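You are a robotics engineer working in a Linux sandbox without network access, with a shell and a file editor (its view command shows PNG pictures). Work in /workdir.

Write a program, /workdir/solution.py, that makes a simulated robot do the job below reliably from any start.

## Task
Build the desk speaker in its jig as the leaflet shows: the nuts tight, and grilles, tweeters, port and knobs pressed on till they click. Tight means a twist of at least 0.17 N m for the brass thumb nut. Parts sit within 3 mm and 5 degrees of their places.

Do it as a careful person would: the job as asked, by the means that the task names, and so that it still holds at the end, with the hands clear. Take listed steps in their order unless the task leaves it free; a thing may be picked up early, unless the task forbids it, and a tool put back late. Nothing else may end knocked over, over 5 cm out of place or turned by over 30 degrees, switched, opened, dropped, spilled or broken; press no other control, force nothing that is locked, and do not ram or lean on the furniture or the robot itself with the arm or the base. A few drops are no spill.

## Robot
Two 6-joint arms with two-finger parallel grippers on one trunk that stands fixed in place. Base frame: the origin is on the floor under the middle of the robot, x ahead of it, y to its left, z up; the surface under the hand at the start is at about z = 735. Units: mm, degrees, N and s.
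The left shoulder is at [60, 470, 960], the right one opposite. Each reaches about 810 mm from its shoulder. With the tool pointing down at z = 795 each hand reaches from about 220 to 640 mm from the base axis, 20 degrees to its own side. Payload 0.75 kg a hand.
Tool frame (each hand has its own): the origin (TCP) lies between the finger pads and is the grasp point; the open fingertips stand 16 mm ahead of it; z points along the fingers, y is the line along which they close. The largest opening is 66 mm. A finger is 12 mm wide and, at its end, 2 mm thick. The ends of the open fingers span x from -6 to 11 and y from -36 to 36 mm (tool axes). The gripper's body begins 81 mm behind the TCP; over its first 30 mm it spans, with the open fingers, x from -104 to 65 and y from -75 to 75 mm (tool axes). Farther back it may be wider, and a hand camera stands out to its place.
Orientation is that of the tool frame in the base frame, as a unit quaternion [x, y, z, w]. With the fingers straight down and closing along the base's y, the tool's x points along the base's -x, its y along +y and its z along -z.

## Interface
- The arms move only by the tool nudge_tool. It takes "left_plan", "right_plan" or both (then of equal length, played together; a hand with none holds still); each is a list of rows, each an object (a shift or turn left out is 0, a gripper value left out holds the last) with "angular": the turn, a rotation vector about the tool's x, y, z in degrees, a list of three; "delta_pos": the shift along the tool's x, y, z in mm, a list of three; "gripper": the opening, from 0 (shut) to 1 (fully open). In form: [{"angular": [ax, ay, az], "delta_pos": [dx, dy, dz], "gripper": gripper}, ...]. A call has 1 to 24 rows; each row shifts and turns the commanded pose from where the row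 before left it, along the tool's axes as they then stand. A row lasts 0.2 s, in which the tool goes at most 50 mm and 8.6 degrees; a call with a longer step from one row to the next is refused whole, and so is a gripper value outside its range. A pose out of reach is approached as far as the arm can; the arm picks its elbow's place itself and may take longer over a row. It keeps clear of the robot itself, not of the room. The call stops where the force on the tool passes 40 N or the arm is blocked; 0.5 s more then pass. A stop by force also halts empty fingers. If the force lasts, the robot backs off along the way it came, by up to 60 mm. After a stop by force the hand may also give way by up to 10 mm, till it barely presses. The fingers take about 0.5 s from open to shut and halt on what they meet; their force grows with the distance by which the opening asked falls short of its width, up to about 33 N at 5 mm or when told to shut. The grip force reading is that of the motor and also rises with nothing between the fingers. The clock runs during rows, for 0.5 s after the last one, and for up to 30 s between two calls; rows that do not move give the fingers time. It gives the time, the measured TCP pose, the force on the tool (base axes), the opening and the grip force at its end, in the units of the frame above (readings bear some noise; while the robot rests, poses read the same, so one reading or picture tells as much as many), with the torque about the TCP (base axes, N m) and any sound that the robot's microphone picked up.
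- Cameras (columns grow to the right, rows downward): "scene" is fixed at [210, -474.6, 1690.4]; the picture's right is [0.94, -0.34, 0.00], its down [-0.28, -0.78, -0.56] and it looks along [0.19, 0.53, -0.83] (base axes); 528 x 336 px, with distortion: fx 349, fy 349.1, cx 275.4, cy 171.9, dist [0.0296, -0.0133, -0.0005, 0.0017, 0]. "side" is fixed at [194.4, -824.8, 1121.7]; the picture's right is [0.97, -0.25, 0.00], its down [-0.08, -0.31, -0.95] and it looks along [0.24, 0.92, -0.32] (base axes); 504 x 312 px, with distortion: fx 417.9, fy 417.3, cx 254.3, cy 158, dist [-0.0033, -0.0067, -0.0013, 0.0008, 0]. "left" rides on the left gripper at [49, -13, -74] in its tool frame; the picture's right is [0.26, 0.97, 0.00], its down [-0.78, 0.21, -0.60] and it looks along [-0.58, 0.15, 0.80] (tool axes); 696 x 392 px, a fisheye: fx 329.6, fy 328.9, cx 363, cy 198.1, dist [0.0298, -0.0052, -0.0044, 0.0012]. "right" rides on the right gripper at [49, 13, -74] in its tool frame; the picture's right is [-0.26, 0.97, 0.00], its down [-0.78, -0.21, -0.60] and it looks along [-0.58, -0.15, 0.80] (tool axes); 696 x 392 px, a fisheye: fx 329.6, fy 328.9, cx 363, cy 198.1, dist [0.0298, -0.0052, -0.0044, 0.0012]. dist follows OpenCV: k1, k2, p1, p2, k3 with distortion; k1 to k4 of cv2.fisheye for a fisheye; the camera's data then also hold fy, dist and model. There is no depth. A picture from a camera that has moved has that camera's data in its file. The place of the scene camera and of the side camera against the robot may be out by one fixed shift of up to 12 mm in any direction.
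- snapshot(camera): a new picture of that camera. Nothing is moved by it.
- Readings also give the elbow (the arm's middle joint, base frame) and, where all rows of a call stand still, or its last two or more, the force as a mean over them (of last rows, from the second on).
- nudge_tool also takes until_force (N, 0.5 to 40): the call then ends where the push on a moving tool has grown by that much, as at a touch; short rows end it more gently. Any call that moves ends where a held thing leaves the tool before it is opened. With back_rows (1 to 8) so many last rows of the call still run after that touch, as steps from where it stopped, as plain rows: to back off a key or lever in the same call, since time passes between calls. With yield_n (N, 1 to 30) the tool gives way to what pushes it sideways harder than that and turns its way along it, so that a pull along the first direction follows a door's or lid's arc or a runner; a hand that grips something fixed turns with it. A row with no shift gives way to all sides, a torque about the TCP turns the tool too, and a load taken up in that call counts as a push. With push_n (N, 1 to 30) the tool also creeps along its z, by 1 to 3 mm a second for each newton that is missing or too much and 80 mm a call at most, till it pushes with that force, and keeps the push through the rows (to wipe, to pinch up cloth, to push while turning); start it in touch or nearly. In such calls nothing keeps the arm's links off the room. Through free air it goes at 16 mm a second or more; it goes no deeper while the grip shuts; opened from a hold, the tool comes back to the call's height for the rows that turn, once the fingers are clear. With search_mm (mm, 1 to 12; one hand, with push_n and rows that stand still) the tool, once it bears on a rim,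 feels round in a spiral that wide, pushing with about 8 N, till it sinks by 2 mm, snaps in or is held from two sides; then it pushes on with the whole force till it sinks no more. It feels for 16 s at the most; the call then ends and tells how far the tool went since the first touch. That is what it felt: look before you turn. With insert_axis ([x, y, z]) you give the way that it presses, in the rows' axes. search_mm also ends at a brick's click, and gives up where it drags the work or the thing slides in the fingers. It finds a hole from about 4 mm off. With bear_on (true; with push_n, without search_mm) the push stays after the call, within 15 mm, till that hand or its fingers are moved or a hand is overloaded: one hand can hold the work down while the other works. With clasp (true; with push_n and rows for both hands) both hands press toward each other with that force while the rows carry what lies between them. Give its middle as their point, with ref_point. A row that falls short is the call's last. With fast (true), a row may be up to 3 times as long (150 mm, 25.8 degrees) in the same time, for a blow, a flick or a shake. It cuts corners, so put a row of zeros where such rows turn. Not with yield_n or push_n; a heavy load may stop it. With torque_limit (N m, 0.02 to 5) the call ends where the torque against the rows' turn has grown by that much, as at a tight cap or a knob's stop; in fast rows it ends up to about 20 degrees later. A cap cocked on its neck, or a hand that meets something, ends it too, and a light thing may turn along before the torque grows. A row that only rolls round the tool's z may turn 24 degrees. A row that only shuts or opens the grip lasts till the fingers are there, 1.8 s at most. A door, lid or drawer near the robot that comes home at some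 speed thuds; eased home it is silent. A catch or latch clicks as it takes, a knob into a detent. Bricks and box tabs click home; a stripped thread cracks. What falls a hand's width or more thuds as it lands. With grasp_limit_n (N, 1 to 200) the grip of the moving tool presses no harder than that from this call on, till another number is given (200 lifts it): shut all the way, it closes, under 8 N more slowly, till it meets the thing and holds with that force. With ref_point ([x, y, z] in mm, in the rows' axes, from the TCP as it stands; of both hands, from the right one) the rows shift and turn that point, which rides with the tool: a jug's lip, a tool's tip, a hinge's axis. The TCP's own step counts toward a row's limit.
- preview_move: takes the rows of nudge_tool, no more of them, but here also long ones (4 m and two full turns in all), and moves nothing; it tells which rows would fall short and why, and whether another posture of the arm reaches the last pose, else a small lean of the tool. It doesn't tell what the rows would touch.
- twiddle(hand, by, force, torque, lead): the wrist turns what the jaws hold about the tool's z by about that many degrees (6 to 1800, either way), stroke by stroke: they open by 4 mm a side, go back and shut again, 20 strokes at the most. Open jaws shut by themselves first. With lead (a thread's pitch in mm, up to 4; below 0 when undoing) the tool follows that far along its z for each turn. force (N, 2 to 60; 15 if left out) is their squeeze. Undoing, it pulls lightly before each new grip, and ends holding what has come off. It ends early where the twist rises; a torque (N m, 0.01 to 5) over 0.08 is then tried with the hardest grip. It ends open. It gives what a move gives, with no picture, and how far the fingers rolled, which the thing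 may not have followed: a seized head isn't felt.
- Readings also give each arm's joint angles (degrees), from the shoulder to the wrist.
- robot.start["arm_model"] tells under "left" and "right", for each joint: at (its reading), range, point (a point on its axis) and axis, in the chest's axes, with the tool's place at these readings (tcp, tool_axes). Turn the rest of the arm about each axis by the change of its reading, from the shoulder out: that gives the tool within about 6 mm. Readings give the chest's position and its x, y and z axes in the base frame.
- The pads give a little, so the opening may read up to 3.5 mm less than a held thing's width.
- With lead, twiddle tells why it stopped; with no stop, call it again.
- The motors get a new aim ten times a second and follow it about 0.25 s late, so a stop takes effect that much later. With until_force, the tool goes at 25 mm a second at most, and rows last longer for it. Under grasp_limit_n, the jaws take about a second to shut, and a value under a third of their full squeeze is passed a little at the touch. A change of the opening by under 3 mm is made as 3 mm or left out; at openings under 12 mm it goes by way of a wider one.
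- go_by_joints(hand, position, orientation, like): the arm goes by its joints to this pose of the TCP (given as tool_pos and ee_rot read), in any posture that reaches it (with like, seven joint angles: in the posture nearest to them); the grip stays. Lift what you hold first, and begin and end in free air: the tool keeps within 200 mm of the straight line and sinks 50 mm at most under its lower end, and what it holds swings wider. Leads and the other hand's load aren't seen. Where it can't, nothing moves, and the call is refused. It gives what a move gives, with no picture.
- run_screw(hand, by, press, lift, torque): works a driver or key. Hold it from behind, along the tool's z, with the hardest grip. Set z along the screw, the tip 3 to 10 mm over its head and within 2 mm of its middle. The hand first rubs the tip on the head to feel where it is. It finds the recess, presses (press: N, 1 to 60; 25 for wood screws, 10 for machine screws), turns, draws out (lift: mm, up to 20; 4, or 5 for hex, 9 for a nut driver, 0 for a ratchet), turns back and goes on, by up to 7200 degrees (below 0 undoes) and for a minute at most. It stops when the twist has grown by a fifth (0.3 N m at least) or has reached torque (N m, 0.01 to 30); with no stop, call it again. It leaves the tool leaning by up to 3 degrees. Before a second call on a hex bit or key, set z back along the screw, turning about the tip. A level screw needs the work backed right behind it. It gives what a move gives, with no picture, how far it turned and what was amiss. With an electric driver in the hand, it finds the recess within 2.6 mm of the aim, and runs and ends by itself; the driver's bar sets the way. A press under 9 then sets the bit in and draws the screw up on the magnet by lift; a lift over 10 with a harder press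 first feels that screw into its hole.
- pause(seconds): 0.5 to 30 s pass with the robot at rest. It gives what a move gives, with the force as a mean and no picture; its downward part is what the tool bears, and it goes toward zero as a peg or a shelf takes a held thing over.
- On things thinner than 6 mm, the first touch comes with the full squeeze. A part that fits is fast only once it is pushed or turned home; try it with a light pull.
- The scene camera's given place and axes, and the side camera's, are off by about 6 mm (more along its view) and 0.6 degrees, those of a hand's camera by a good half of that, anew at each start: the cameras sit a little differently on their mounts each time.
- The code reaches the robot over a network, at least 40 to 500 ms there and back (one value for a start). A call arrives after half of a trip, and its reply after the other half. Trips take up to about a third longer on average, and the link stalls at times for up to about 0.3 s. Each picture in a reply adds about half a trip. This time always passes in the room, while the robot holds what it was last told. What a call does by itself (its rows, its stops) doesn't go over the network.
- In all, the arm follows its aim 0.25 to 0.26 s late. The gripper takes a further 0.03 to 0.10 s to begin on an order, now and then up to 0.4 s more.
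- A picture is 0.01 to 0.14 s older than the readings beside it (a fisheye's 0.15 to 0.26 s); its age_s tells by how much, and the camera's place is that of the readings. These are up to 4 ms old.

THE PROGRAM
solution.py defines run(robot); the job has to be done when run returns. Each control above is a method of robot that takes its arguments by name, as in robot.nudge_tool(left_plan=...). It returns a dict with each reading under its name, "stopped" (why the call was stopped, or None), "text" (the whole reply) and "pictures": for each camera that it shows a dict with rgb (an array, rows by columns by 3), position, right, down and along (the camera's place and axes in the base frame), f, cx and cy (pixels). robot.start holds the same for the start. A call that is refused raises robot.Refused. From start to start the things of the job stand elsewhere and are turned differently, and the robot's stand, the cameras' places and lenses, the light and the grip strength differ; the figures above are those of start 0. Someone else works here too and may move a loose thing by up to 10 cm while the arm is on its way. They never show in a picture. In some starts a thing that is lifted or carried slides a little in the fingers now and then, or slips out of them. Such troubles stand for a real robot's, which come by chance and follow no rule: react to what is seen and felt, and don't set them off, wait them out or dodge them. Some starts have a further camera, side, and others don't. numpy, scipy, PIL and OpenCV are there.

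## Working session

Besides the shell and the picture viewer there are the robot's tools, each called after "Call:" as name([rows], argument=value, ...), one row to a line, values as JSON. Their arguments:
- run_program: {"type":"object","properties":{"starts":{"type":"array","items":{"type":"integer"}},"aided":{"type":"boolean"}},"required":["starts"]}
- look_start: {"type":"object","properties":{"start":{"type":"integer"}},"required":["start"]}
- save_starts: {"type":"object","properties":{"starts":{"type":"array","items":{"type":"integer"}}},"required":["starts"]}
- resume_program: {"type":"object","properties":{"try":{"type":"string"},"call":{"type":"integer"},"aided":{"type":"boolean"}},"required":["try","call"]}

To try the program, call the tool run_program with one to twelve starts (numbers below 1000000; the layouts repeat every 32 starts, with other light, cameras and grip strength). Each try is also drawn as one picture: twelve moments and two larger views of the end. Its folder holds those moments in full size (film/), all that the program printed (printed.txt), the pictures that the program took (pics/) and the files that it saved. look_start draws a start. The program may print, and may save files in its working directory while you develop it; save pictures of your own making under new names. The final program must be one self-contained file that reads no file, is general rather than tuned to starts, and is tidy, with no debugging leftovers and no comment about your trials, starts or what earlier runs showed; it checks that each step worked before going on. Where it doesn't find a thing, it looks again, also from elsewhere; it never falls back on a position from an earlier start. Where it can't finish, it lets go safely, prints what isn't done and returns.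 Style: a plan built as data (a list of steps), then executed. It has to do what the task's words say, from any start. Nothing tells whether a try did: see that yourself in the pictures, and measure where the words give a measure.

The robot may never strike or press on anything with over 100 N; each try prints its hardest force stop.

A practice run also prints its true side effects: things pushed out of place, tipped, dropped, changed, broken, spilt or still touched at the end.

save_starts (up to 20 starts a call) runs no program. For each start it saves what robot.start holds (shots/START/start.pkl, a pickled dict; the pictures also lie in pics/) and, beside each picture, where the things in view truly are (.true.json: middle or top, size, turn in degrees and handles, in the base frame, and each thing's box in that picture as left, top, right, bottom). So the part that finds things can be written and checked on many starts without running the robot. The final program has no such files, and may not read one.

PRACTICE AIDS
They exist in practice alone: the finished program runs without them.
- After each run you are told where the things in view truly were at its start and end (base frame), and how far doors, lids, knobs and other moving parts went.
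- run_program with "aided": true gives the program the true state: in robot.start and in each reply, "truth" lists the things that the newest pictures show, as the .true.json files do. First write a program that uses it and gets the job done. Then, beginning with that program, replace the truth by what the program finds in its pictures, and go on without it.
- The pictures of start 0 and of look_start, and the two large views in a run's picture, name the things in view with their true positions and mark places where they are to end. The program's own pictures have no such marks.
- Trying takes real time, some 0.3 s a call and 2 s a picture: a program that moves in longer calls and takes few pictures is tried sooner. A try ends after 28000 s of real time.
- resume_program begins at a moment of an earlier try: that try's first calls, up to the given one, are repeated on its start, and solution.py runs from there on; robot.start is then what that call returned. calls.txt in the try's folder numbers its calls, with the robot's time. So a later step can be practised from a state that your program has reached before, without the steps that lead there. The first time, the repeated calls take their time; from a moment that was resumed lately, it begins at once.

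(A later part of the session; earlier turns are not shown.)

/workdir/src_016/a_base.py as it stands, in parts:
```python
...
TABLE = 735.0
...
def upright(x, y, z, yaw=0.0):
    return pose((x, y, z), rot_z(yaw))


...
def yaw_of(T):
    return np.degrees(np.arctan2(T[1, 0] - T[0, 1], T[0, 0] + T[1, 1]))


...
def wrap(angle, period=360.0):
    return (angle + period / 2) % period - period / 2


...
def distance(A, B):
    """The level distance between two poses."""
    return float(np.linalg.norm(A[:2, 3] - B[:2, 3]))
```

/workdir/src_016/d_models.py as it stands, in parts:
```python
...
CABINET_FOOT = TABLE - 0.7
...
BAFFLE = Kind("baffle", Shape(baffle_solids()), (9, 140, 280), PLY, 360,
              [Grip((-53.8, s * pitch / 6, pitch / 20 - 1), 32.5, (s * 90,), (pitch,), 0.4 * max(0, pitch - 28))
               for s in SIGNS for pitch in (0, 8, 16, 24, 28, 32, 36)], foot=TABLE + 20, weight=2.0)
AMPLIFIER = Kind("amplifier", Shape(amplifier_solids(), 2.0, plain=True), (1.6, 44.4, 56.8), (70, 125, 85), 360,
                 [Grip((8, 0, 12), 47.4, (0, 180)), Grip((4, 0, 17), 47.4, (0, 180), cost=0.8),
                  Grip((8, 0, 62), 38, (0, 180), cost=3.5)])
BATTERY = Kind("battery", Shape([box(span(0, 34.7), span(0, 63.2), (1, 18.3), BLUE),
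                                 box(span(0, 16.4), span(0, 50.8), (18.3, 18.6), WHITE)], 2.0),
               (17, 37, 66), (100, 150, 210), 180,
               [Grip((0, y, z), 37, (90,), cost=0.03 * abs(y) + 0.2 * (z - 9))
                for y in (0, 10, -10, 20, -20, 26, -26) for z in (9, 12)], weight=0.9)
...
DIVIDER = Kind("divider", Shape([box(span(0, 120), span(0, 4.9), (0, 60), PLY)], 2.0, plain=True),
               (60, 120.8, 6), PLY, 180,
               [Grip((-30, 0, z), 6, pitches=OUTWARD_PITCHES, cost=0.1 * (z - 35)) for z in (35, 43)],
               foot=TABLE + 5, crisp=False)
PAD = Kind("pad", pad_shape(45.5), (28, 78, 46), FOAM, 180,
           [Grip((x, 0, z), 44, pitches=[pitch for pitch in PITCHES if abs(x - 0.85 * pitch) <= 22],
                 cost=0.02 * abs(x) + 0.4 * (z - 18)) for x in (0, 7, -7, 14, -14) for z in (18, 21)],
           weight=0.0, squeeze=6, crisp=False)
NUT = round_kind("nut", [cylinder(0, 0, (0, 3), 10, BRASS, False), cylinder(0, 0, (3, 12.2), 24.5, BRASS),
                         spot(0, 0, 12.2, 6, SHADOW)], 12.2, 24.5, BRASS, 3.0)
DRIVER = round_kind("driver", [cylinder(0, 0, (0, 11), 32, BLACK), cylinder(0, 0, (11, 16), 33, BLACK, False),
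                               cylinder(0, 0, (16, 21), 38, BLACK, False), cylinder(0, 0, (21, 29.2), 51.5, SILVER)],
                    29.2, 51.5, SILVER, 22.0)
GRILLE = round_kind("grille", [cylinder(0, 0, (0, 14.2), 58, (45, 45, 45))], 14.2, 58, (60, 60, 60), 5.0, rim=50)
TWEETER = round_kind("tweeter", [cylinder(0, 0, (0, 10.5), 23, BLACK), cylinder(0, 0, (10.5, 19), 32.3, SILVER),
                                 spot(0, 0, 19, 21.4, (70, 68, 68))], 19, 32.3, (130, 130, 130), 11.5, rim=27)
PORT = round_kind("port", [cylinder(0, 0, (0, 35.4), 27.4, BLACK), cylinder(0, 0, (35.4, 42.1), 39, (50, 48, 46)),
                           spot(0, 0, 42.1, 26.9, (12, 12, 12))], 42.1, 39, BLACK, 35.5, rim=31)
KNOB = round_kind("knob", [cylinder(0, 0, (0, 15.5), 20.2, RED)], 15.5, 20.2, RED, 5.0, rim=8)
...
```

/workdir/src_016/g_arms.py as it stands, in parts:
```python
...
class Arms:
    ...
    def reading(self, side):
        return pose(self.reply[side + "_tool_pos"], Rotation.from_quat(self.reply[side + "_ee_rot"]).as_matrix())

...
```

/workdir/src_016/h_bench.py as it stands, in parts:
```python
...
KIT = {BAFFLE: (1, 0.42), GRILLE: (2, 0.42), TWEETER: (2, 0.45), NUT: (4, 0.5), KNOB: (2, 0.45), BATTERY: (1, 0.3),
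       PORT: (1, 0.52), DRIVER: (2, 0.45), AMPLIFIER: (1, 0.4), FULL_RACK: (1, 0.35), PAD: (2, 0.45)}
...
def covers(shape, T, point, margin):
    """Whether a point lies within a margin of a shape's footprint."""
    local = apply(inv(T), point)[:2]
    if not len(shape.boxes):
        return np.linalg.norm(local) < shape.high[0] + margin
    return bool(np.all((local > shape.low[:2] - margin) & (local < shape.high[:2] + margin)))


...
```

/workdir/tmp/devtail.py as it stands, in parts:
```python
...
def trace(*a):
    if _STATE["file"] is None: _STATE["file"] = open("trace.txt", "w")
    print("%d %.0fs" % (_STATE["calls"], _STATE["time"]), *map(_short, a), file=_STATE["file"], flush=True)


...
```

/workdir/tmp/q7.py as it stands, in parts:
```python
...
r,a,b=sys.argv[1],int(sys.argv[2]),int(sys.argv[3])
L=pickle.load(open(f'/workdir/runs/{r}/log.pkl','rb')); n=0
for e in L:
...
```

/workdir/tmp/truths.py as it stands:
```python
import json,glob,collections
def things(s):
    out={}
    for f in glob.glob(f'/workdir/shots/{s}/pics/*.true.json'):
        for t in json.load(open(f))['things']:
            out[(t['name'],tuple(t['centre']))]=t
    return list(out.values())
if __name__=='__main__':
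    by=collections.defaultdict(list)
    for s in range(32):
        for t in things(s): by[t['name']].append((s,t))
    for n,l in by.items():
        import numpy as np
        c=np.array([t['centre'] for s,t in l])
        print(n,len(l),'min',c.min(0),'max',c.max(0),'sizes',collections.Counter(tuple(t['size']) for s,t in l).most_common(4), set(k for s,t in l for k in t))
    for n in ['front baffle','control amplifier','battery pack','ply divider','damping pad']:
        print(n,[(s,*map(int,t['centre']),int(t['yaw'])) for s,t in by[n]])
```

View /workdir/tmp/a.png

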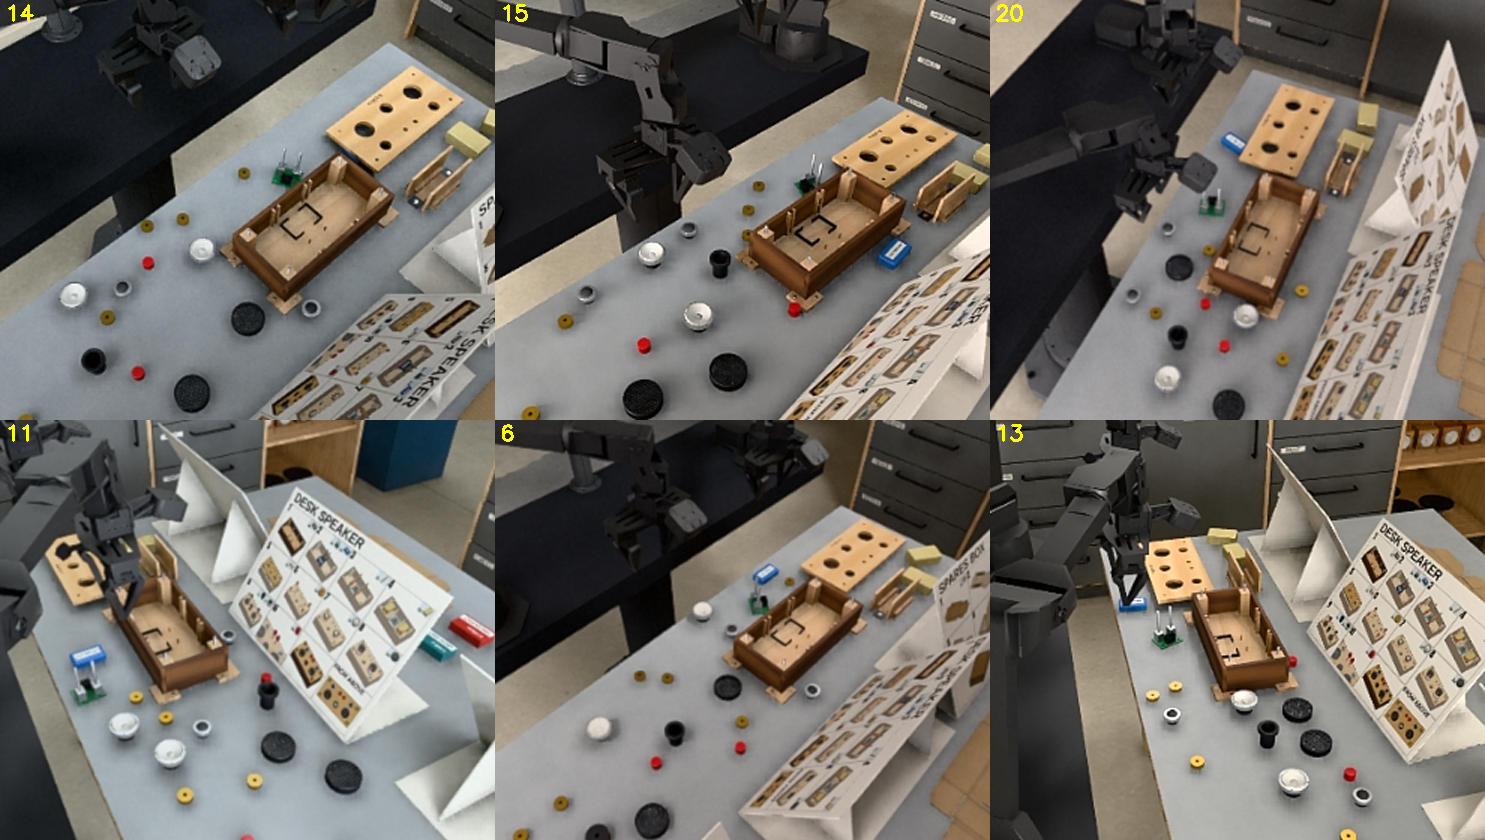

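```bash
cd /workdir/tmp; cat > lay.py <<'EOF'
"""true layouts, completed by the surveys"""
from hdb import *
from truths import things
import ast
TK={'control amplifier':(AMPLIFIER,90),'battery pack':(BATTERY,90),'ply divider':(DIVIDER,0),'damping pad':(PAD,90),'front baffle':(BAFFLE,90),'brass thumb nut':(NUT,0),'full range driver':(DRIVER,0),'driver grille':(GRILLE,0),'small tweeter':(TWEETER,0)}
def layout(s):
    W=[[TK[t['name']][0],upright(*t['centre'][:2],t['foot_top_z'][0],t['yaw']+TK[t['name']][1])] for t in things(s) if t['name'] in TK]
    B=[T for k,T in W if k is BAFFLE][0]; C=upright(B[0,3]+70,B[1,3]-328,CABINET_FOOT)
    for r in sorted(glob.glob(f'/workdir/runs/*_start{s}/trace.txt'))[::-1]:
        L=open(r).read().split('\n'); P={}
        for a,b in zip(L,L[1:]):
            if ' kind ' in a and ' places ' in b: P.setdefault(a.split(' kind ')[1],[p for _,p in ast.literal_eval(b.split(' places ')[1])])
        if 'knob' in P: break
    else: return W,C,None
    pairs=[(T[:2,3],min(P[k.name],key=lambda p:np.linalg.norm(T[:2,3]-p))) for k,T in W if k.round and P.get(k.name)]
    off=np.median([a-b for a,b in pairs],0)
    for k in (NUT,DRIVER,GRILLE,TWEETER,PORT,KNOB):
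        for p in P.get(k.name,[])[:KIT[k][0]]:
            T=upright(*(p+off),TABLE)
            if all(distance(T,U)>20 for j,U in W if j is k) and sum(j is k for j,U in W)<KIT[k][0]: W.append([k,T])
    return W,C,r
if __name__=='__main__':
    LAY={}
    for s in range(32):
        W,C,r=layout(s); LAY[s]=([(k.name,T) for k,T in W],C)
        B=[T for k,T in W if k is BAFFLE][0]
        far=[(k.name,*(T-C)[:2,3].astype(int).tolist(),*([int(wrap(yaw_of(T),180))] if not k.round else [])) for k,T in W if k not in(DIVIDER,PAD,BAFFLE) and (T-C)[0,3]>20 and abs((T-C)[1,3])<260]
        under=[(k.name,*(T-B)[:2,3].astype(int).tolist(),int(wrap(yaw_of(T),180))) for k,T in W if k is not BAFFLE and covers(BAFFLE.shape,B,T[:3,3],30)]
        print(s,C[:2,3].astype(int),len(W),r and r.split('/')[3][:3],far,'UNDER' if under else '',under or '')
    pickle.dump(LAY,open('lay.pkl','wb'))
EOF
python lay.py | cut -c1-250
```

```text
0 [480 130] 20 013 [('tweeter', 81, -182), ('port', 125, -254), ('knob', 116, -78)]  
1 [480  80] 16 None [('grille', 106, -207)]  
2 [530  80] 20 013 [('nut', 116, -1), ('grille', 79, -202)]  
3 [480  30] 20 013 [('grille', 21, -255)]  
4 [480  30] 20 015 [('grille', 21, -230)]  
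5 [530  30] 20 014 [('nut', 47, -246), ('port', 27, -184)]  
6 [530  30] 20 016 [('nut', 57, -248), ('tweeter', 113, -95)]  
7 [480  80] 20 015 [('driver', 33, -208), ('nut', 100, -129)]  
8 [480  30] 20 016 [('nut', 122, -109), ('knob', 104, -243)]  
9 [480  80] 20 013 [('amplifier', 113, -7, -12), ('port', 121, -219)] UNDER [('battery', -90, 55, -49)]
10 [480  80] 20 015 [('tweeter', 126, -160), ('knob', 134, -6)]  
11 [480  80] 20 016 [('tweeter', 115, -57), ('port', 94, -247), ('knob', 122, -192)]  
12 [480  30] 20 015 [('driver', 67, -194), ('nut', 103, 84), ('nut', 110, 26)]  
13 [530 130] 20 016 [('grille', 60, -223), ('knob', 102, -79)]  
14 [480  80] 20 016 [('grille', 49, -211), ('tweeter', 110, -115)] UNDER [('battery', -6, -115, 81)]
15 [480  80] 20 016 [('battery', 111, 63, 4), ('knob', 70, -168)]  
16 [480 -70] 20 015 [('knob', 104, -140)]  
17 [530  30] 20 014 [('grille', 94, -256), ('tweeter', 128, -113)] UNDER [('nut', 75, -148, 70)]
18 [480 -20] 20 015 [('grille', 72, -205)]  
19 [530  80] 20 015 [('nut', 104, -35), ('port', 99, -232)] UNDER [('battery', -92, -87, -14)]
20 [480  80] 20 016 [('driver', 32, -187), ('nut', 128, -233), ('nut', 111, -78)]  
21 [480 -70] 20 015 [('nut', 119, 14), ('nut', 121, -180), ('port', 62, -237)]  
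22 [480  80] 20 016 [('nut', 111, -75)]  
23 [430  80] 20 014 [('nut', 102, 72), ('grille', 92, -252), ('knob', 125, -163)]  
24 [530 130] 20 015 [('nut', 116, -56), ('grille', 102, -208)]  
25 [530  30] 20 015 [('nut', 112, -169)]  
26 [530  30] 20 015 [('driver', 119, 54), ('nut', 119, -226), ('tweeter', 120, -110)]  
27 [480 -20] 20 015 [('knob', 101, -157)]  
28 [530  30] 20 016 [('driver', 60, -225), ('nut', 126, -150)]  
29 [480  30] 20 016 [('grille', 76, -216)]  
30 [530  30] 20 016 [('grille', 107, -223)]  
31 [480 130] 20 016 [('grille', 97, -212)]  
```

```bash
cd /workdir/tmp; cat > tt.py <<'EOF'
"""tt.py run from to name... : truth of the things that move, per call, with the arm's force"""
import pickle,sys,numpy as np
r,a,b=sys.argv[1],int(sys.argv[2]),int(sys.argv[3]); names=sys.argv[4:]
L=pickle.load(open(f'/workdir/runs/{r}/log.pkl','rb')); n=0; last=set()
for e in L:
    if 'name' not in e: continue
    n+=1
    if 'reply' not in e or n>b: continue
    R=e['reply']; now={(t['name'].split()[-1],*map(int,t['centre']),int(t['yaw']),t['tilt']) for t in R.get('truth',[]) if not names or any(x in t['name'] for x in names)}
    if n>=a:
        s=[s for s in('left','right') if s+'_plan' in e['kw']]
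        arm=' '.join('%s p%s F%s w%.1f'%(x[0],np.round(R[x+'_tool_pos']).astype(int).tolist(),np.round(R[x+'_force']).astype(int).tolist(),R[x+'_width']) for x in s).replace(', ',' ')
        if now-last or '-a' in names: print(n,arm or e['name'],' '.join(str(x).replace("'",'').replace(', ',' ') for x in sorted(now-last)))
    last=now or last
EOF
python tt.py 016_start14 314 346 nut baffle | cut -c1-220; grep -h "pulled" ../runs/016_start{6,8,11,13,20,29,30,31}/trace.txt | awk '{printf "%s ", $4}'; echo; grep -h "first stroke" ../runs/016_start{6,8,11,13,20,29,30,31}/trace.txt | awk '{printf "%s/%s ", $5,$8}'
```

```text
314 l p[528 200 839] F[2 -2 10] w23.5 (baffle 479 81 809 -90 0) (nut 429 201 820 22 0) (nut 529 201 826 -81 0)
317 l p[529 200 839] F[-14 7 4] w23.5 (baffle 480 80 809 -90 0) (nut 431 201 820 22 0) (nut 531 200 826 -81 0)
318 l p[528 198 840] F[-7 5 4] w23.5 (baffle 479 81 809 -90 0) (nut 430 201 820 22 0) (nut 530 201 826 41 0)
319 l p[527 197 845] F[1 -1 -8] w23.5 (baffle 479 80 812 -90 1) (nut 429 200 825 22 1) (nut 529 199 831 41 1)
320 l p[525 197 848] F[1 -1 -11] w23.2 (baffle 477 79 814 -90 2) (nut 427 199 826 22 2) (nut 527 199 833 42 2)
321 l p[528 201 854] F[-1 0 0] w22.4 (baffle 479 80 809 -90 0) (nut 430 200 820 22 0) (nut 530 202 841 -69 2)
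323 l p[528 201 850] F[12 -7 -2] w22.4 (nut 529 201 836 -69 1)
324 l p[528 202 845] F[-1 0 1] w22.4 (nut 529 202 831 -69 1)
325 l p[528 202 842] F[1 -1 11] w22.4 (nut 529 202 828 -69 1)
326 l p[528 200 840] F[3 -2 10] w22.4 (baffle 480 81 809 -90 0) (nut 430 201 820 22 0) (nut 530 201 826 -70 0)
328 l p[529 200 840] F[-14 7 4] w22.4 (baffle 480 80 809 -90 0) (nut 431 201 820 22 0) (nut 531 200 826 -69 0)
329 l p[528 198 841] F[-8 5 2] w22.4 (baffle 480 81 809 -90 0) (nut 430 201 820 22 0) (nut 530 201 826 51 0)
330 l p[526 197 846] F[0 -1 -10] w22.4 (baffle 479 80 812 -90 1) (nut 429 199 825 22 1) (nut 529 200 830 51 1)
331 l p[525 196 848] F[5 -3 -10] w22.4 (baffle 478 79 813 -90 2) (nut 427 199 826 22 2) (nut 527 199 833 52 1)
332 l p[527 202 851] F[-7 5 -2] w22.4 (baffle 479 80 809 -90 0) (nut 429 200 820 22 0) (nut 529 202 837 -68 2)
334 l p[527 200 847] F[12 -8 -3] w22.4 (nut 529 200 832 -68 1)
335 l p[527 200 841] F[2 -1 2] w22.4 (baffle 479 80 810 -90 0) (nut 529 200 827 -68 0)
336 l p[528 200 840] F[-1 0 10] w22.4 (baffle 479 80 809 -90 0) (nut 529 200 826 -68 0)
338 l p[529 200 841] F[-12 7 5] w22.4 (baffle 480 80 809 -90 0) (nut 431 201 820 22 0) (nut 531 200 826 -68 0)
339 l p[528 198 842] F[-5 3 4] w22.4 (baffle 480 81 809 -90 0) (nut 430 201 820 22 0) (nut 530 201 826 53 0)
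340 l p[526 197 846] F[-2 1 -9] w22.4 (baffle 478 80 812 -90 1) (nut 428 200 824 22 1) (nut 528 200 830 53 1)
341 l p[524 197 848] F[4 -4 -11] w22.4 (baffle 477 80 813 -90 2) (nut 427 200 824 22 2) (nut 527 200 832 52 2)
342 l p[525 198 852] F[-5 3 -5] w22.4 (baffle 478 79 815 -90 2) (nut 427 198 828 22 2) (nut 527 198 836 -68 2)
343 l p[525 198 853] F[7 -4 -10] w22.4 (baffle 477 79 815 -90 2) (nut 427 198 829 22 2) (nut 527 199 837 -68 2)
344 l p[519 197 856] F[-6 5 -5] w22.4 (baffle 472 78 818 -90 5) (nut 422 198 826 22 5) (nut 521 198 841 -98 5)
345 l p[520 196 856] F[-7 4 -5] w22.4 (baffle 473 78 817 -90 5) (nut 423 198 826 22 5) (nut 522 197 840 -98 5)
346 l p[523 194 907] F[2 -1 -4] w30.5 (baffle 481 81 814 -90 2) (nut 431 202 821 22 2) (nut 531 202 827 -98 2)
1.39 1.08 5.48 6.92 5.76 0.42 4.06 3.47 1.47 5.98 2.48 6.30 0.50 1.79 1.43 1.47 1.83 1.72 1.68 1.55 0.90 1.19 0.72 0.34 1.77 2.01 2.76 1.67 2.78 3.23 6.18 34.39 19.37 6.58 2.41 2.18 1.15 1.07 6.47 1.56 10.32 2.79 
225/6.12 120/5.55 240/8.70 240/9.97 240/9.39 210/6.49 105/6.89 105/7.20 225/3.07 225/6.59 225/6.49 240/6.85 240/6.71 225/6.52 240/5.32 225/5.38 90/6.72 240/5.26 225/5.61 90/7.34 60/7.55 225/6.53 240/5.45 180/6.73 225/3.49 225/5.81 240/5.21 105/6.27 195/5.65 120/5.87 240/7.51 240/4.92 240/35.3 210/9.86 210/6.66 105/6.29 240/5.90 225/5.62 135/5.01 135/6.61 60/8.89 60/6.58 
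```

```bash
cd /workdir/src; wc -l *; cat a_base.py b_shape.py c_view.py
```

```text
   102 a_base.py
   169 b_shape.py
   157 c_view.py
   199 d_models.py
   162 e_kin.py
    90 f_find.py
   266 g_arms.py
   195 h_bench.py
   171 i_plan.py
   220 j_move.py
   212 k_hand.py
   285 l_work.py
    43 m_run.py
  2271 total
from contextlib import suppress
from itertools import product

import cv2
import numpy as np
from scipy.spatial.transform import Rotation

cv2.setNumThreads(1)

# ---------------------------------------------------------------------------------------------
# Poses: 4 x 4 matrices, millimetres and degrees
# ---------------------------------------------------------------------------------------------

UP = np.array([0.0, 0.0, 1.0])
TABLE = 735.0


def rot_y(angle):
    c, s = np.cos(np.radians(angle)), np.sin(np.radians(angle))
    return np.array([[c, 0, s], [0, 1, 0], [-s, 0, c]])


def rot_z(angle):
    c, s = np.cos(np.radians(angle)), np.sin(np.radians(angle))
    return np.array([[c, -s, 0], [s, c, 0], [0, 0, 1]])


def rot(vector):
    return cv2.Rodrigues(np.radians(np.asarray(vector, float)))[0]


def rotvec(R):
    return Rotation.from_matrix(R).as_rotvec(degrees=True)


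def pose(p=(0, 0, 0), R=None):
    T = np.eye(4)
    T[:3, 3] = p
    if R is not None:
        T[:3, :3] = R
    return T


def upright(x, y, z, yaw=0.0):
    return pose((x, y, z), rot_z(yaw))


def inv(T):
    return pose(-T[:3, :3].T @ T[:3, 3], T[:3, :3].T)


def apply(T, points):
    return np.asarray(points, float) @ T[:3, :3].T + T[:3, 3]


def shifted(T, by):
    return pose(T[:3, 3] + by, T[:3, :3])


def lifted(T, height):
    return shifted(T, height * UP)


def turned(T, R, pivot):
    return pose(pivot + R @ (T[:3, 3] - pivot), R @ T[:3, :3])


def twisted(T, twist, pivot):
    """T turned by twist[3:] about the pivot, then shifted by twist[:3]."""
    return shifted(turned(T, rot(twist[3:]), pivot), twist[:3])


def twist_between(A, B, pivot):
    """The twist about the pivot that takes A to B."""
    D = B @ inv(A)
    return np.r_[apply(D, pivot) - pivot, rotvec(D[:3, :3])]


def yaw_of(T):
    return np.degrees(np.arctan2(T[1, 0] - T[0, 1], T[0, 0] + T[1, 1]))


def levelled(T):
    return upright(*T[:3, 3], yaw_of(T))


def tilt_of(T):
    return np.degrees(np.arccos(np.clip(T[2, 2], -1, 1)))


def wrap(angle, period=360.0):
    return (angle + period / 2) % period - period / 2


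def unit(v):
    return v / np.maximum(np.linalg.norm(v, axis=-1, keepdims=True), 1e-12)


def distance(A, B):
    """The level distance between two poses."""
    return float(np.linalg.norm(A[:2, 3] - B[:2, 3]))


# ---------------------------------------------------------------------------------------------
# Shapes: coloured boxes and upright cylinders
# ---------------------------------------------------------------------------------------------

SIDE_SHADE = 0.55


def box(x, y, z, colour, edges=True):
    return "box", np.array([sorted(x), sorted(y), sorted(z)], float).T.ravel(), colour, edges


def cylinder(x, y, z, diameter, colour, edges=True):
    return "cylinder", np.array([x, y, z[0], diameter / 2, 0, z[1]], float), colour, edges


def spot(x, y, z, diameter, colour):
    """A hole or a round patch in a top face."""
    return cylinder(x, y, (z, z + 0.02), diameter, colour)


def span(middle, size):
    return middle - size / 2, middle + size / 2


class Shape:
    """A rigid thing made of solids, with points spread along its edges.

    plain: it looks so like its surroundings that the light decides which side of an edge is the brighter."""

    ROUNDING = 0.0

    def __init__(self, solids, spacing=3.0, plain=False):
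        solids = sorted(solids, key=lambda solid: solid[0])
        self.solids = solids
        self.boxes = np.array([s[1] for s in solids if s[0] == "box"]).reshape(-1, 6)
        self.cylinders = np.array([s[1] for s in solids if s[0] == "cylinder"]).reshape(-1, 6)
        self.colours = np.array([s[2] for s in solids], float)
        self.spacing, self.plain = spacing, plain
        rows = [np.c_[points, tangents, np.full(len(points), i)]
                for i, (kind, size, _, edges) in enumerate(solids) if edges
                for points, tangents in (self._box_edges if kind == "box" else self._rims)(size)]
        self.rigid_edges = np.vstack(rows + [np.zeros((0, 7))])
        ends = np.vstack([self.boxes[:, :3], self.boxes[:, 3:]] + [
            [[x - r, y - r, z0], [x + r, y + r, z1]] for x, y, z0, r, _, z1 in self.cylinders])
        self.low, self.high = ends.min(0), ends.max(0)

    def _spread(self, start, end):
        count = max(1, int(np.linalg.norm(end - start) / self.spacing))
        along = (np.arange(count) + 0.5)[:, None] / count
        return start + along * (end - start), np.tile(unit(end - start), (count, 1))

    def _box_edges(self, size):
        for axis in range(3):
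            for a in (0, 3):
                for b in (0, 3):
                    i, j = (axis + 1) % 3, (axis + 2) % 3
                    start = size[:3].copy()
                    start[i], start[j] = size[i + a], size[j + b]
                    end = start.copy()
                    end[axis] = size[axis + 3]
                    if end[axis] - start[axis] > 1.0:
                        yield self._spread(start, end)

    def _rims(self, size):
        x, y, z0, radius, _, z1 = size
        angle = np.linspace(0, 2 * np.pi, max(10, int(2 * np.pi * radius / self.spacing)), False)
        c, s = np.cos(angle), np.sin(angle)
        for z in (z1, z0) if z1 - z0 > 0.5 else (z1,):
            yield np.c_[x + radius * c, y + radius * s, z + 0 * c], np.c_[-s, c, 0 * c]

    def edges(self, eye):
        """Rows of point, tangent and solid, with the cylinders' outlines as seen from the eye."""
        rows = [self.rigid_edges]
        for i, (x, y, z0, radius, _, z1) in enumerate(self.cylinders, len(self.boxes)):
            away = np.hypot(eye[0] - x, eye[1] - y)
            if self.solids[i][3] and z1 - z0 > 2 and away > radius * 1.2:
                for side in (-1, 1):
                    a = np.arctan2(eye[1] - y, eye[0] - x) + side * np.arccos(radius / away)
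                    foot = np.array([x + radius * np.cos(a), y + radius * np.sin(a), z0])
                    points, tangents = self._spread(foot, foot + (z1 - z0) * UP)
                    rows.append(np.c_[points, tangents, np.full(len(points), i)])
        return np.vstack(rows)

    def cast(self, eye, rays):
        """How far each ray goes till it meets the shape, and the colour there."""
        reach = np.full(len(rays), np.inf)
        colour = np.zeros((len(rays), 3))
        inverse = 1 / np.where(np.abs(rays) < 1e-9, 1e-9, rays)
        a, b = (self.low - eye) * inverse, (self.high - eye) * inverse
        near = np.flatnonzero(np.minimum(a, b).max(1) <= np.maximum(a, b).min(1))
        if not len(near):
            return reach, colour
        rays, inverse = rays[near], inverse[near]

        def slab(table, axis):
            a = np.outer(inverse[:, axis], table[:, axis] - eye[axis])
            b = np.outer(inverse[:, axis], table[:, axis + 3] - eye[axis])
            return np.minimum(a, b), np.maximum(a, b)

        (x0, x1), (y0, y1) = slab(self.boxes, 0), slab(self.boxes, 1)
        offset = self.cylinders[:, :2] - eye[:2]
        flat = np.maximum((rays[:, :2] ** 2).sum(1), 1e-12)[:, None]
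        middle = rays[:, :2] @ offset.T / flat
        half = middle ** 2 - ((offset ** 2).sum(1) - self.cylinders[:, 3] ** 2) / flat
        half = np.where(half > 0, np.sqrt(np.abs(half)), -1.0)
        side_in = np.hstack([np.maximum(x0, y0), middle - half])
        side_out = np.hstack([np.minimum(x1, y1), middle + half])
        top_in, top_out = slab(np.vstack([self.boxes, self.cylinders]), 2)
        enter = np.maximum(side_in, top_in)
        enter[(enter > np.minimum(side_out, top_out)) | (enter < 0)] = np.inf
        first = np.arange(len(rays)), enter.argmin(1)
        reach[near] = enter[first]
        shade = np.where(top_in[first] > side_in[first], 1.0, SIDE_SHADE)
        colour[near] = self.colours[first[1]] * shade[:, None]
        return reach, colour

    def seen(self, view, T, others=(), most=500):
        """The edge points in sight, with the colour step that is expected across each: zero for any."""
        rows = self.edges(apply(inv(T), view.eye))
        rows = rows[view.shows(view.project(apply(T, rows[:, :3])))]
        if len(rows) > 4 * most:
            rows = rows[np.linspace(0, len(rows) - 1, 4 * most).astype(int)]
        points = apply(T, rows[:, :3])
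        pixels, normals = view.normals(points, rows[:, 3:6] @ T[:3, :3].T)
        probes = (1.3 + 1.6 * self.ROUNDING) * normals
        rays = view.rays(np.vstack([pixels, pixels - probes, pixels + probes]))
        reach, colour, _ = cast_scene([(self, T), *others], view.eye, rays)
        reach, colour = reach.reshape(3, -1), colour.reshape(3, -1, 3)
        step = colour[2] - colour[1]
        contrast = np.linalg.norm(step, axis=1) / (np.linalg.norm(colour[1] + colour[2], axis=1) + 1)
        in_front = reach[0] > np.linalg.norm(points - view.eye, axis=1) - 0.3 - self.ROUNDING
        seen = in_front & (self.plain | (contrast > 0.06))
        step[self.plain & (contrast < 0.36)] = 0
        return rows[seen], unit(step[seen])


class Cushion(Shape):
    """A box with rounded edges."""

    ROUNDING = 2.5

    def __init__(self, length, width, height, colour):
        super().__init__([box(span(0, length), span(0, width), (0, height), colour)])
        inner = np.array([self.low + self.ROUNDING, self.high - self.ROUNDING])
        self.core = Shape([box(*inner.T, colour)], 2.0).rigid_edges

    def edges(self, eye):
        """The outline lies where the sight grazes the rounding, a crease half way round it."""
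        points, tangents = self.core[:, :3], self.core[:, 3:6]
        corner = np.sign(points - (self.low + self.high) / 2) * (1 - np.abs(tangents))
        faces_in_sight = ((eye - points) * corner > self.ROUNDING).sum(1)
        outward = unit(np.cross(eye - points, tangents))
        outward *= np.sign((outward * corner).sum(1))[:, None]
        outward[faces_in_sight == 2] = unit(corner[faces_in_sight == 2])
        return np.c_[points + self.ROUNDING * outward, self.core[:, 3:]][faces_in_sight > 0]


def cast_scene(things, eye, rays):
    """Casts rays against (shape, pose) pairs and the table: their reach, colour and thing."""
    reach = np.where(rays[:, 2] < 0, (TABLE - 0.5 - eye[2]) / np.minimum(rays[:, 2], -1e-9), 1e5)
    colour = np.tile(np.array(GREY, float), (len(rays), 1))
    which = np.full(len(rays), -1)
    for i, (shape, T) in enumerate(things):
        far, seen = shape.cast(apply(inv(T), eye), rays @ T[:3, :3])
        nearer = far < reach + (30 if i == 0 else 0) * (which < 0)
        reach[nearer], colour[nearer], which[nearer] = far[nearer], seen[nearer], i
    return reach, colour, which


# ---------------------------------------------------------------------------------------------
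# Pictures, and fitting shapes to their edges
# ---------------------------------------------------------------------------------------------

class Fit:
    """A fitted pose: how well it is pinned down, and what share of its edges was found."""

    def __init__(self, T, information=None, share=0.0, count=0):
        self.T, self.information, self.share, self.count = T, information, share, count


class View:
    """One picture of a hand's fisheye camera, with the camera's pose T."""

    def __init__(self, picture, T):
        self.T = T
        self.image = cv2.GaussianBlur(picture["rgb"].astype(np.float32), (0, 0), 0.7)
        self.focal = np.array([picture["f"], picture.get("fy", picture["f"])])
        self.centre = np.array([picture["cx"], picture["cy"]])
        self.dist = np.asarray(picture["dist"], float)
        self.size = np.array(self.image.shape[1::-1])
        self.free = np.zeros(self.image.shape[:2], np.uint8)
        cv2.circle(self.free, tuple(int(c) for c in self.centre), int(1.08 * self.focal[0]), 1, -1)
        self.free[:3] = self.free[-3:] = self.free[:, :3] = self.free[:, -3:] = 0

    @property
    def eye(self):
        return self.T[:3, 3]

    def _bent(self, angle):
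        return angle * np.polyval(np.r_[self.dist[::-1], 1], angle ** 2)

    def project(self, points):
        local = (points - self.eye) @ self.T[:3, :3]
        radius = np.maximum(np.hypot(local[..., 0], local[..., 1]), 1e-9)
        angle = np.arctan2(radius, local[..., 2])
        bent = np.where(angle < 1.4, self._bent(angle), angle + 0.1)
        return self.centre + self.focal * local[..., :2] * (bent / radius)[..., None]

    def rays(self, pixels):
        flat = (np.asarray(pixels, float) - self.centre) / self.focal
        bent = np.maximum(np.linalg.norm(flat, axis=-1), 1e-9)
        angle = bent
        for _ in range(4):
            angle = angle + bent - self._bent(angle)
        local = np.concatenate([flat * (np.sin(angle) / bent)[..., None], np.cos(angle)[..., None]], -1)
        return local @ self.T[:3, :3].T

    def on_level(self, pixels, z):
        rays = self.rays(pixels)
        return self.eye + rays * ((z - self.eye[2]) / np.minimum(rays[..., 2:], -1e-3))

    def sample(self, pixels, image=None):
        image = self.image if image is None else image
        grid = np.asarray(pixels, np.float32).reshape(len(pixels), -1, 2)
        values = cv2.remap(image, grid, None, cv2.INTER_LINEAR, borderMode=cv2.BORDER_REPLICATE)
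        return values.reshape(np.shape(pixels)[:-1] + image.shape[2:])

    def shows(self, pixels):
        u = np.clip(np.rint(pixels), 0, self.size - 1).astype(int)
        return self.free[u[..., 1], u[..., 0]] > 0

    def hide(self, corners, margin=7):
        """Takes a convex piece of the hand out of what the picture is said to show."""
        along = np.linspace(0, 1, 6)[:, None, None, None]
        pixels = self.project((corners[:, None] * along + corners[None] * (1 - along)).reshape(-1, 3))
        hull = cv2.convexHull(np.rint(pixels).astype(np.int32))
        cv2.fillConvexPoly(self.free, hull, 0)
        cv2.polylines(self.free, [hull], True, 0, margin)

    def normals(self, points, tangents):
        pixels = self.project(points)
        along = unit(self.project(points + 0.1 * tangents) - pixels)
        return pixels, np.c_[-along[:, 1], along[:, 0]]

    def edge_offsets(self, pixels, normals, steps, reach):
        """How far along its normal each edge lies in the picture, and how marked it is."""
        offsets = np.arange(-reach - 1.5, reach + 1.6, 0.5)
        line = pixels[:, None] + offsets[None, :, None] * normals[:, None]
        aside = np.c_[normals[:, 1], -normals[:, 0]][:, None]
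        profile = sum(self.sample(line + k * aside) for k in (-1.2, 0, 1.2)) / 3
        change = profile[:, 2:] - profile[:, :-2]
        size = np.linalg.norm(change, axis=2)
        agreement = np.einsum("nkc,nc->nk", change, steps) / (size + 1e-3) + ~steps.any(1)[:, None]
        slope = size * np.clip(0.25 + 1.5 * agreement, 0, 1) * self.shows(line[:, 1:-1])
        middle = slope[:, 1:-1]
        peak = (middle >= slope[:, :-2]) & (middle > slope[:, 2:])
        marked = middle / (np.linalg.norm(profile[:, 2:-2], axis=2) + 60)
        merit = np.minimum(marked, 0.1) * peak * np.exp(-0.8 * (offsets[2:-2] / reach) ** 2)
        i, k = np.arange(len(pixels)), merit.argmax(1)
        a, b, c = slope[i, k], slope[i, k + 1], slope[i, k + 2]
        fine = np.clip(0.25 * (c - a) / np.maximum(2 * b - a - c, 1e-6), -0.3, 0.3)
        return offsets[2:-2][k] + fine, marked[i, k] * peak[i, k]

    def fit(self, shape, start, leeway, pivot=None, others=(), reaches=(6, 3, 2), prior=None):
        """Moves the shape from its start pose onto the picture's edges.

        leeway: how far the pose may be from the prior, as a twist about the pivot."""
        prior = start if prior is None else prior
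        pivot = prior[:3, 3] if pivot is None else pivot
        stiffness = np.diag(1 / np.square(leeway)) if np.ndim(leeway) == 1 else np.linalg.inv(leeway)
        twist = twist_between(prior, start, pivot)
        for reach in reaches:
            T = twisted(prior, twist, pivot)
            rows, steps = shape.seen(self, T, others)
            if len(rows) < 6:
                return Fit(T)
            points = apply(T, rows[:, :3])
            pixels, normals = self.normals(points, rows[:, 3:6] @ T[:3, :3].T)
            offsets, marked = self.edge_offsets(pixels, normals, steps, reach)
            pull = np.stack([((self.project(points + 0.1 * e) - pixels) * normals).sum(1) * 10
                             for e in np.eye(3)], 1)
            J = np.hstack([pull, np.radians(np.cross(points - pivot - twist[:3], pull))])
            trust = np.clip((marked - 0.012) / 0.04, 0, 1) * min(1.0, 60 / len(rows))
            change = np.zeros(6)
            for scale in np.geomspace(reach, max(0.5, reach / 6), 7):
                weight = trust / (1 + ((offsets - J @ change) / scale) ** 2) ** 2 / max(0.5, reach / 6) ** 2
                information = J.T @ (J * weight[:, None])
                change = np.linalg.solve(information + stiffness, J.T @ (weight * offsets) - stiffness @ twist)
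            twist = twist_between(prior, twisted(T, change, pivot + twist[:3]), pivot)
        found = (np.abs(offsets - J @ change) < 1.0) & (marked > 0.02)
        return Fit(twisted(prior, twist, pivot), information, found.mean(), int(found.sum()))

    def best_shifts(self, shape, T, radius, others=(), count=1):
        """The shifts in the picture that lay most of the shape's edges on matching ones."""
        rows, steps = shape.seen(self, T, others, most=300)
        if len(rows) < 6:
            return []
        pick = np.linspace(0, len(rows) - 1, min(len(rows), 250)).astype(int)
        rows, steps = rows[pick], steps[pick]
        pixels, normals = self.normals(apply(T, rows[:, :3]), rows[:, 3:6] @ T[:3, :3].T)
        soft = cv2.GaussianBlur(self.image, (0, 0), 1.5)
        scale = (self.free / (np.linalg.norm(soft, axis=2) + 60))[..., None].astype(np.float32)
        slopes = np.dstack([np.gradient(soft, axis=1) * scale, np.gradient(soft, axis=0) * scale])
        slopes = np.pad(slopes, ((radius, radius), (radius, radius), (0, 0)))
        total = np.zeros((radius + 1, radius + 1), np.float32)
        for (u, v), normal, step in zip(np.rint(pixels).astype(int), normals, steps):
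            patch = slopes[v:v + 2 * radius + 1:2, u:u + 2 * radius + 1:2]
            across = patch[..., :3] * np.float32(normal[0]) + patch[..., 3:] * np.float32(normal[1])
            total += np.clip(across @ np.float32(step) if step.any() else np.abs(across).sum(2) / 2, -0.01, 0.03)
        peaks = np.argwhere(total == cv2.dilate(total, np.ones((5, 5))))
        peaks = peaks[np.argsort(-total[tuple(peaks.T)])[:count]]
        return [(total[v, u] / len(rows) / 0.03, pixels.mean(0), 2.0 * np.array([u, v]) - radius)
                for v, u in peaks]

    def search(self, shape, prior, leeway, pivot, radius, others=(), variants=(), tries=2):
        """Fits a shape that may be far from its prior in the picture."""
        starts = []
        for T in (prior, *variants):
            for score, middle, shift in self.best_shifts(shape, T, radius, others, tries):
                a, b = self.rays([middle, middle + shift])
                starts.append((score, turned(T, rot(np.degrees(np.cross(a, b))), self.eye)))
        starts.sort(key=lambda start: -start[0])
        fits = [self.fit(shape, T, leeway, pivot, others, (12, 8, 5, 3, 2), prior) for _, T in starts[:tries]]
        return max(fits, key=lambda fit: fit.share, default=Fit(prior))
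```

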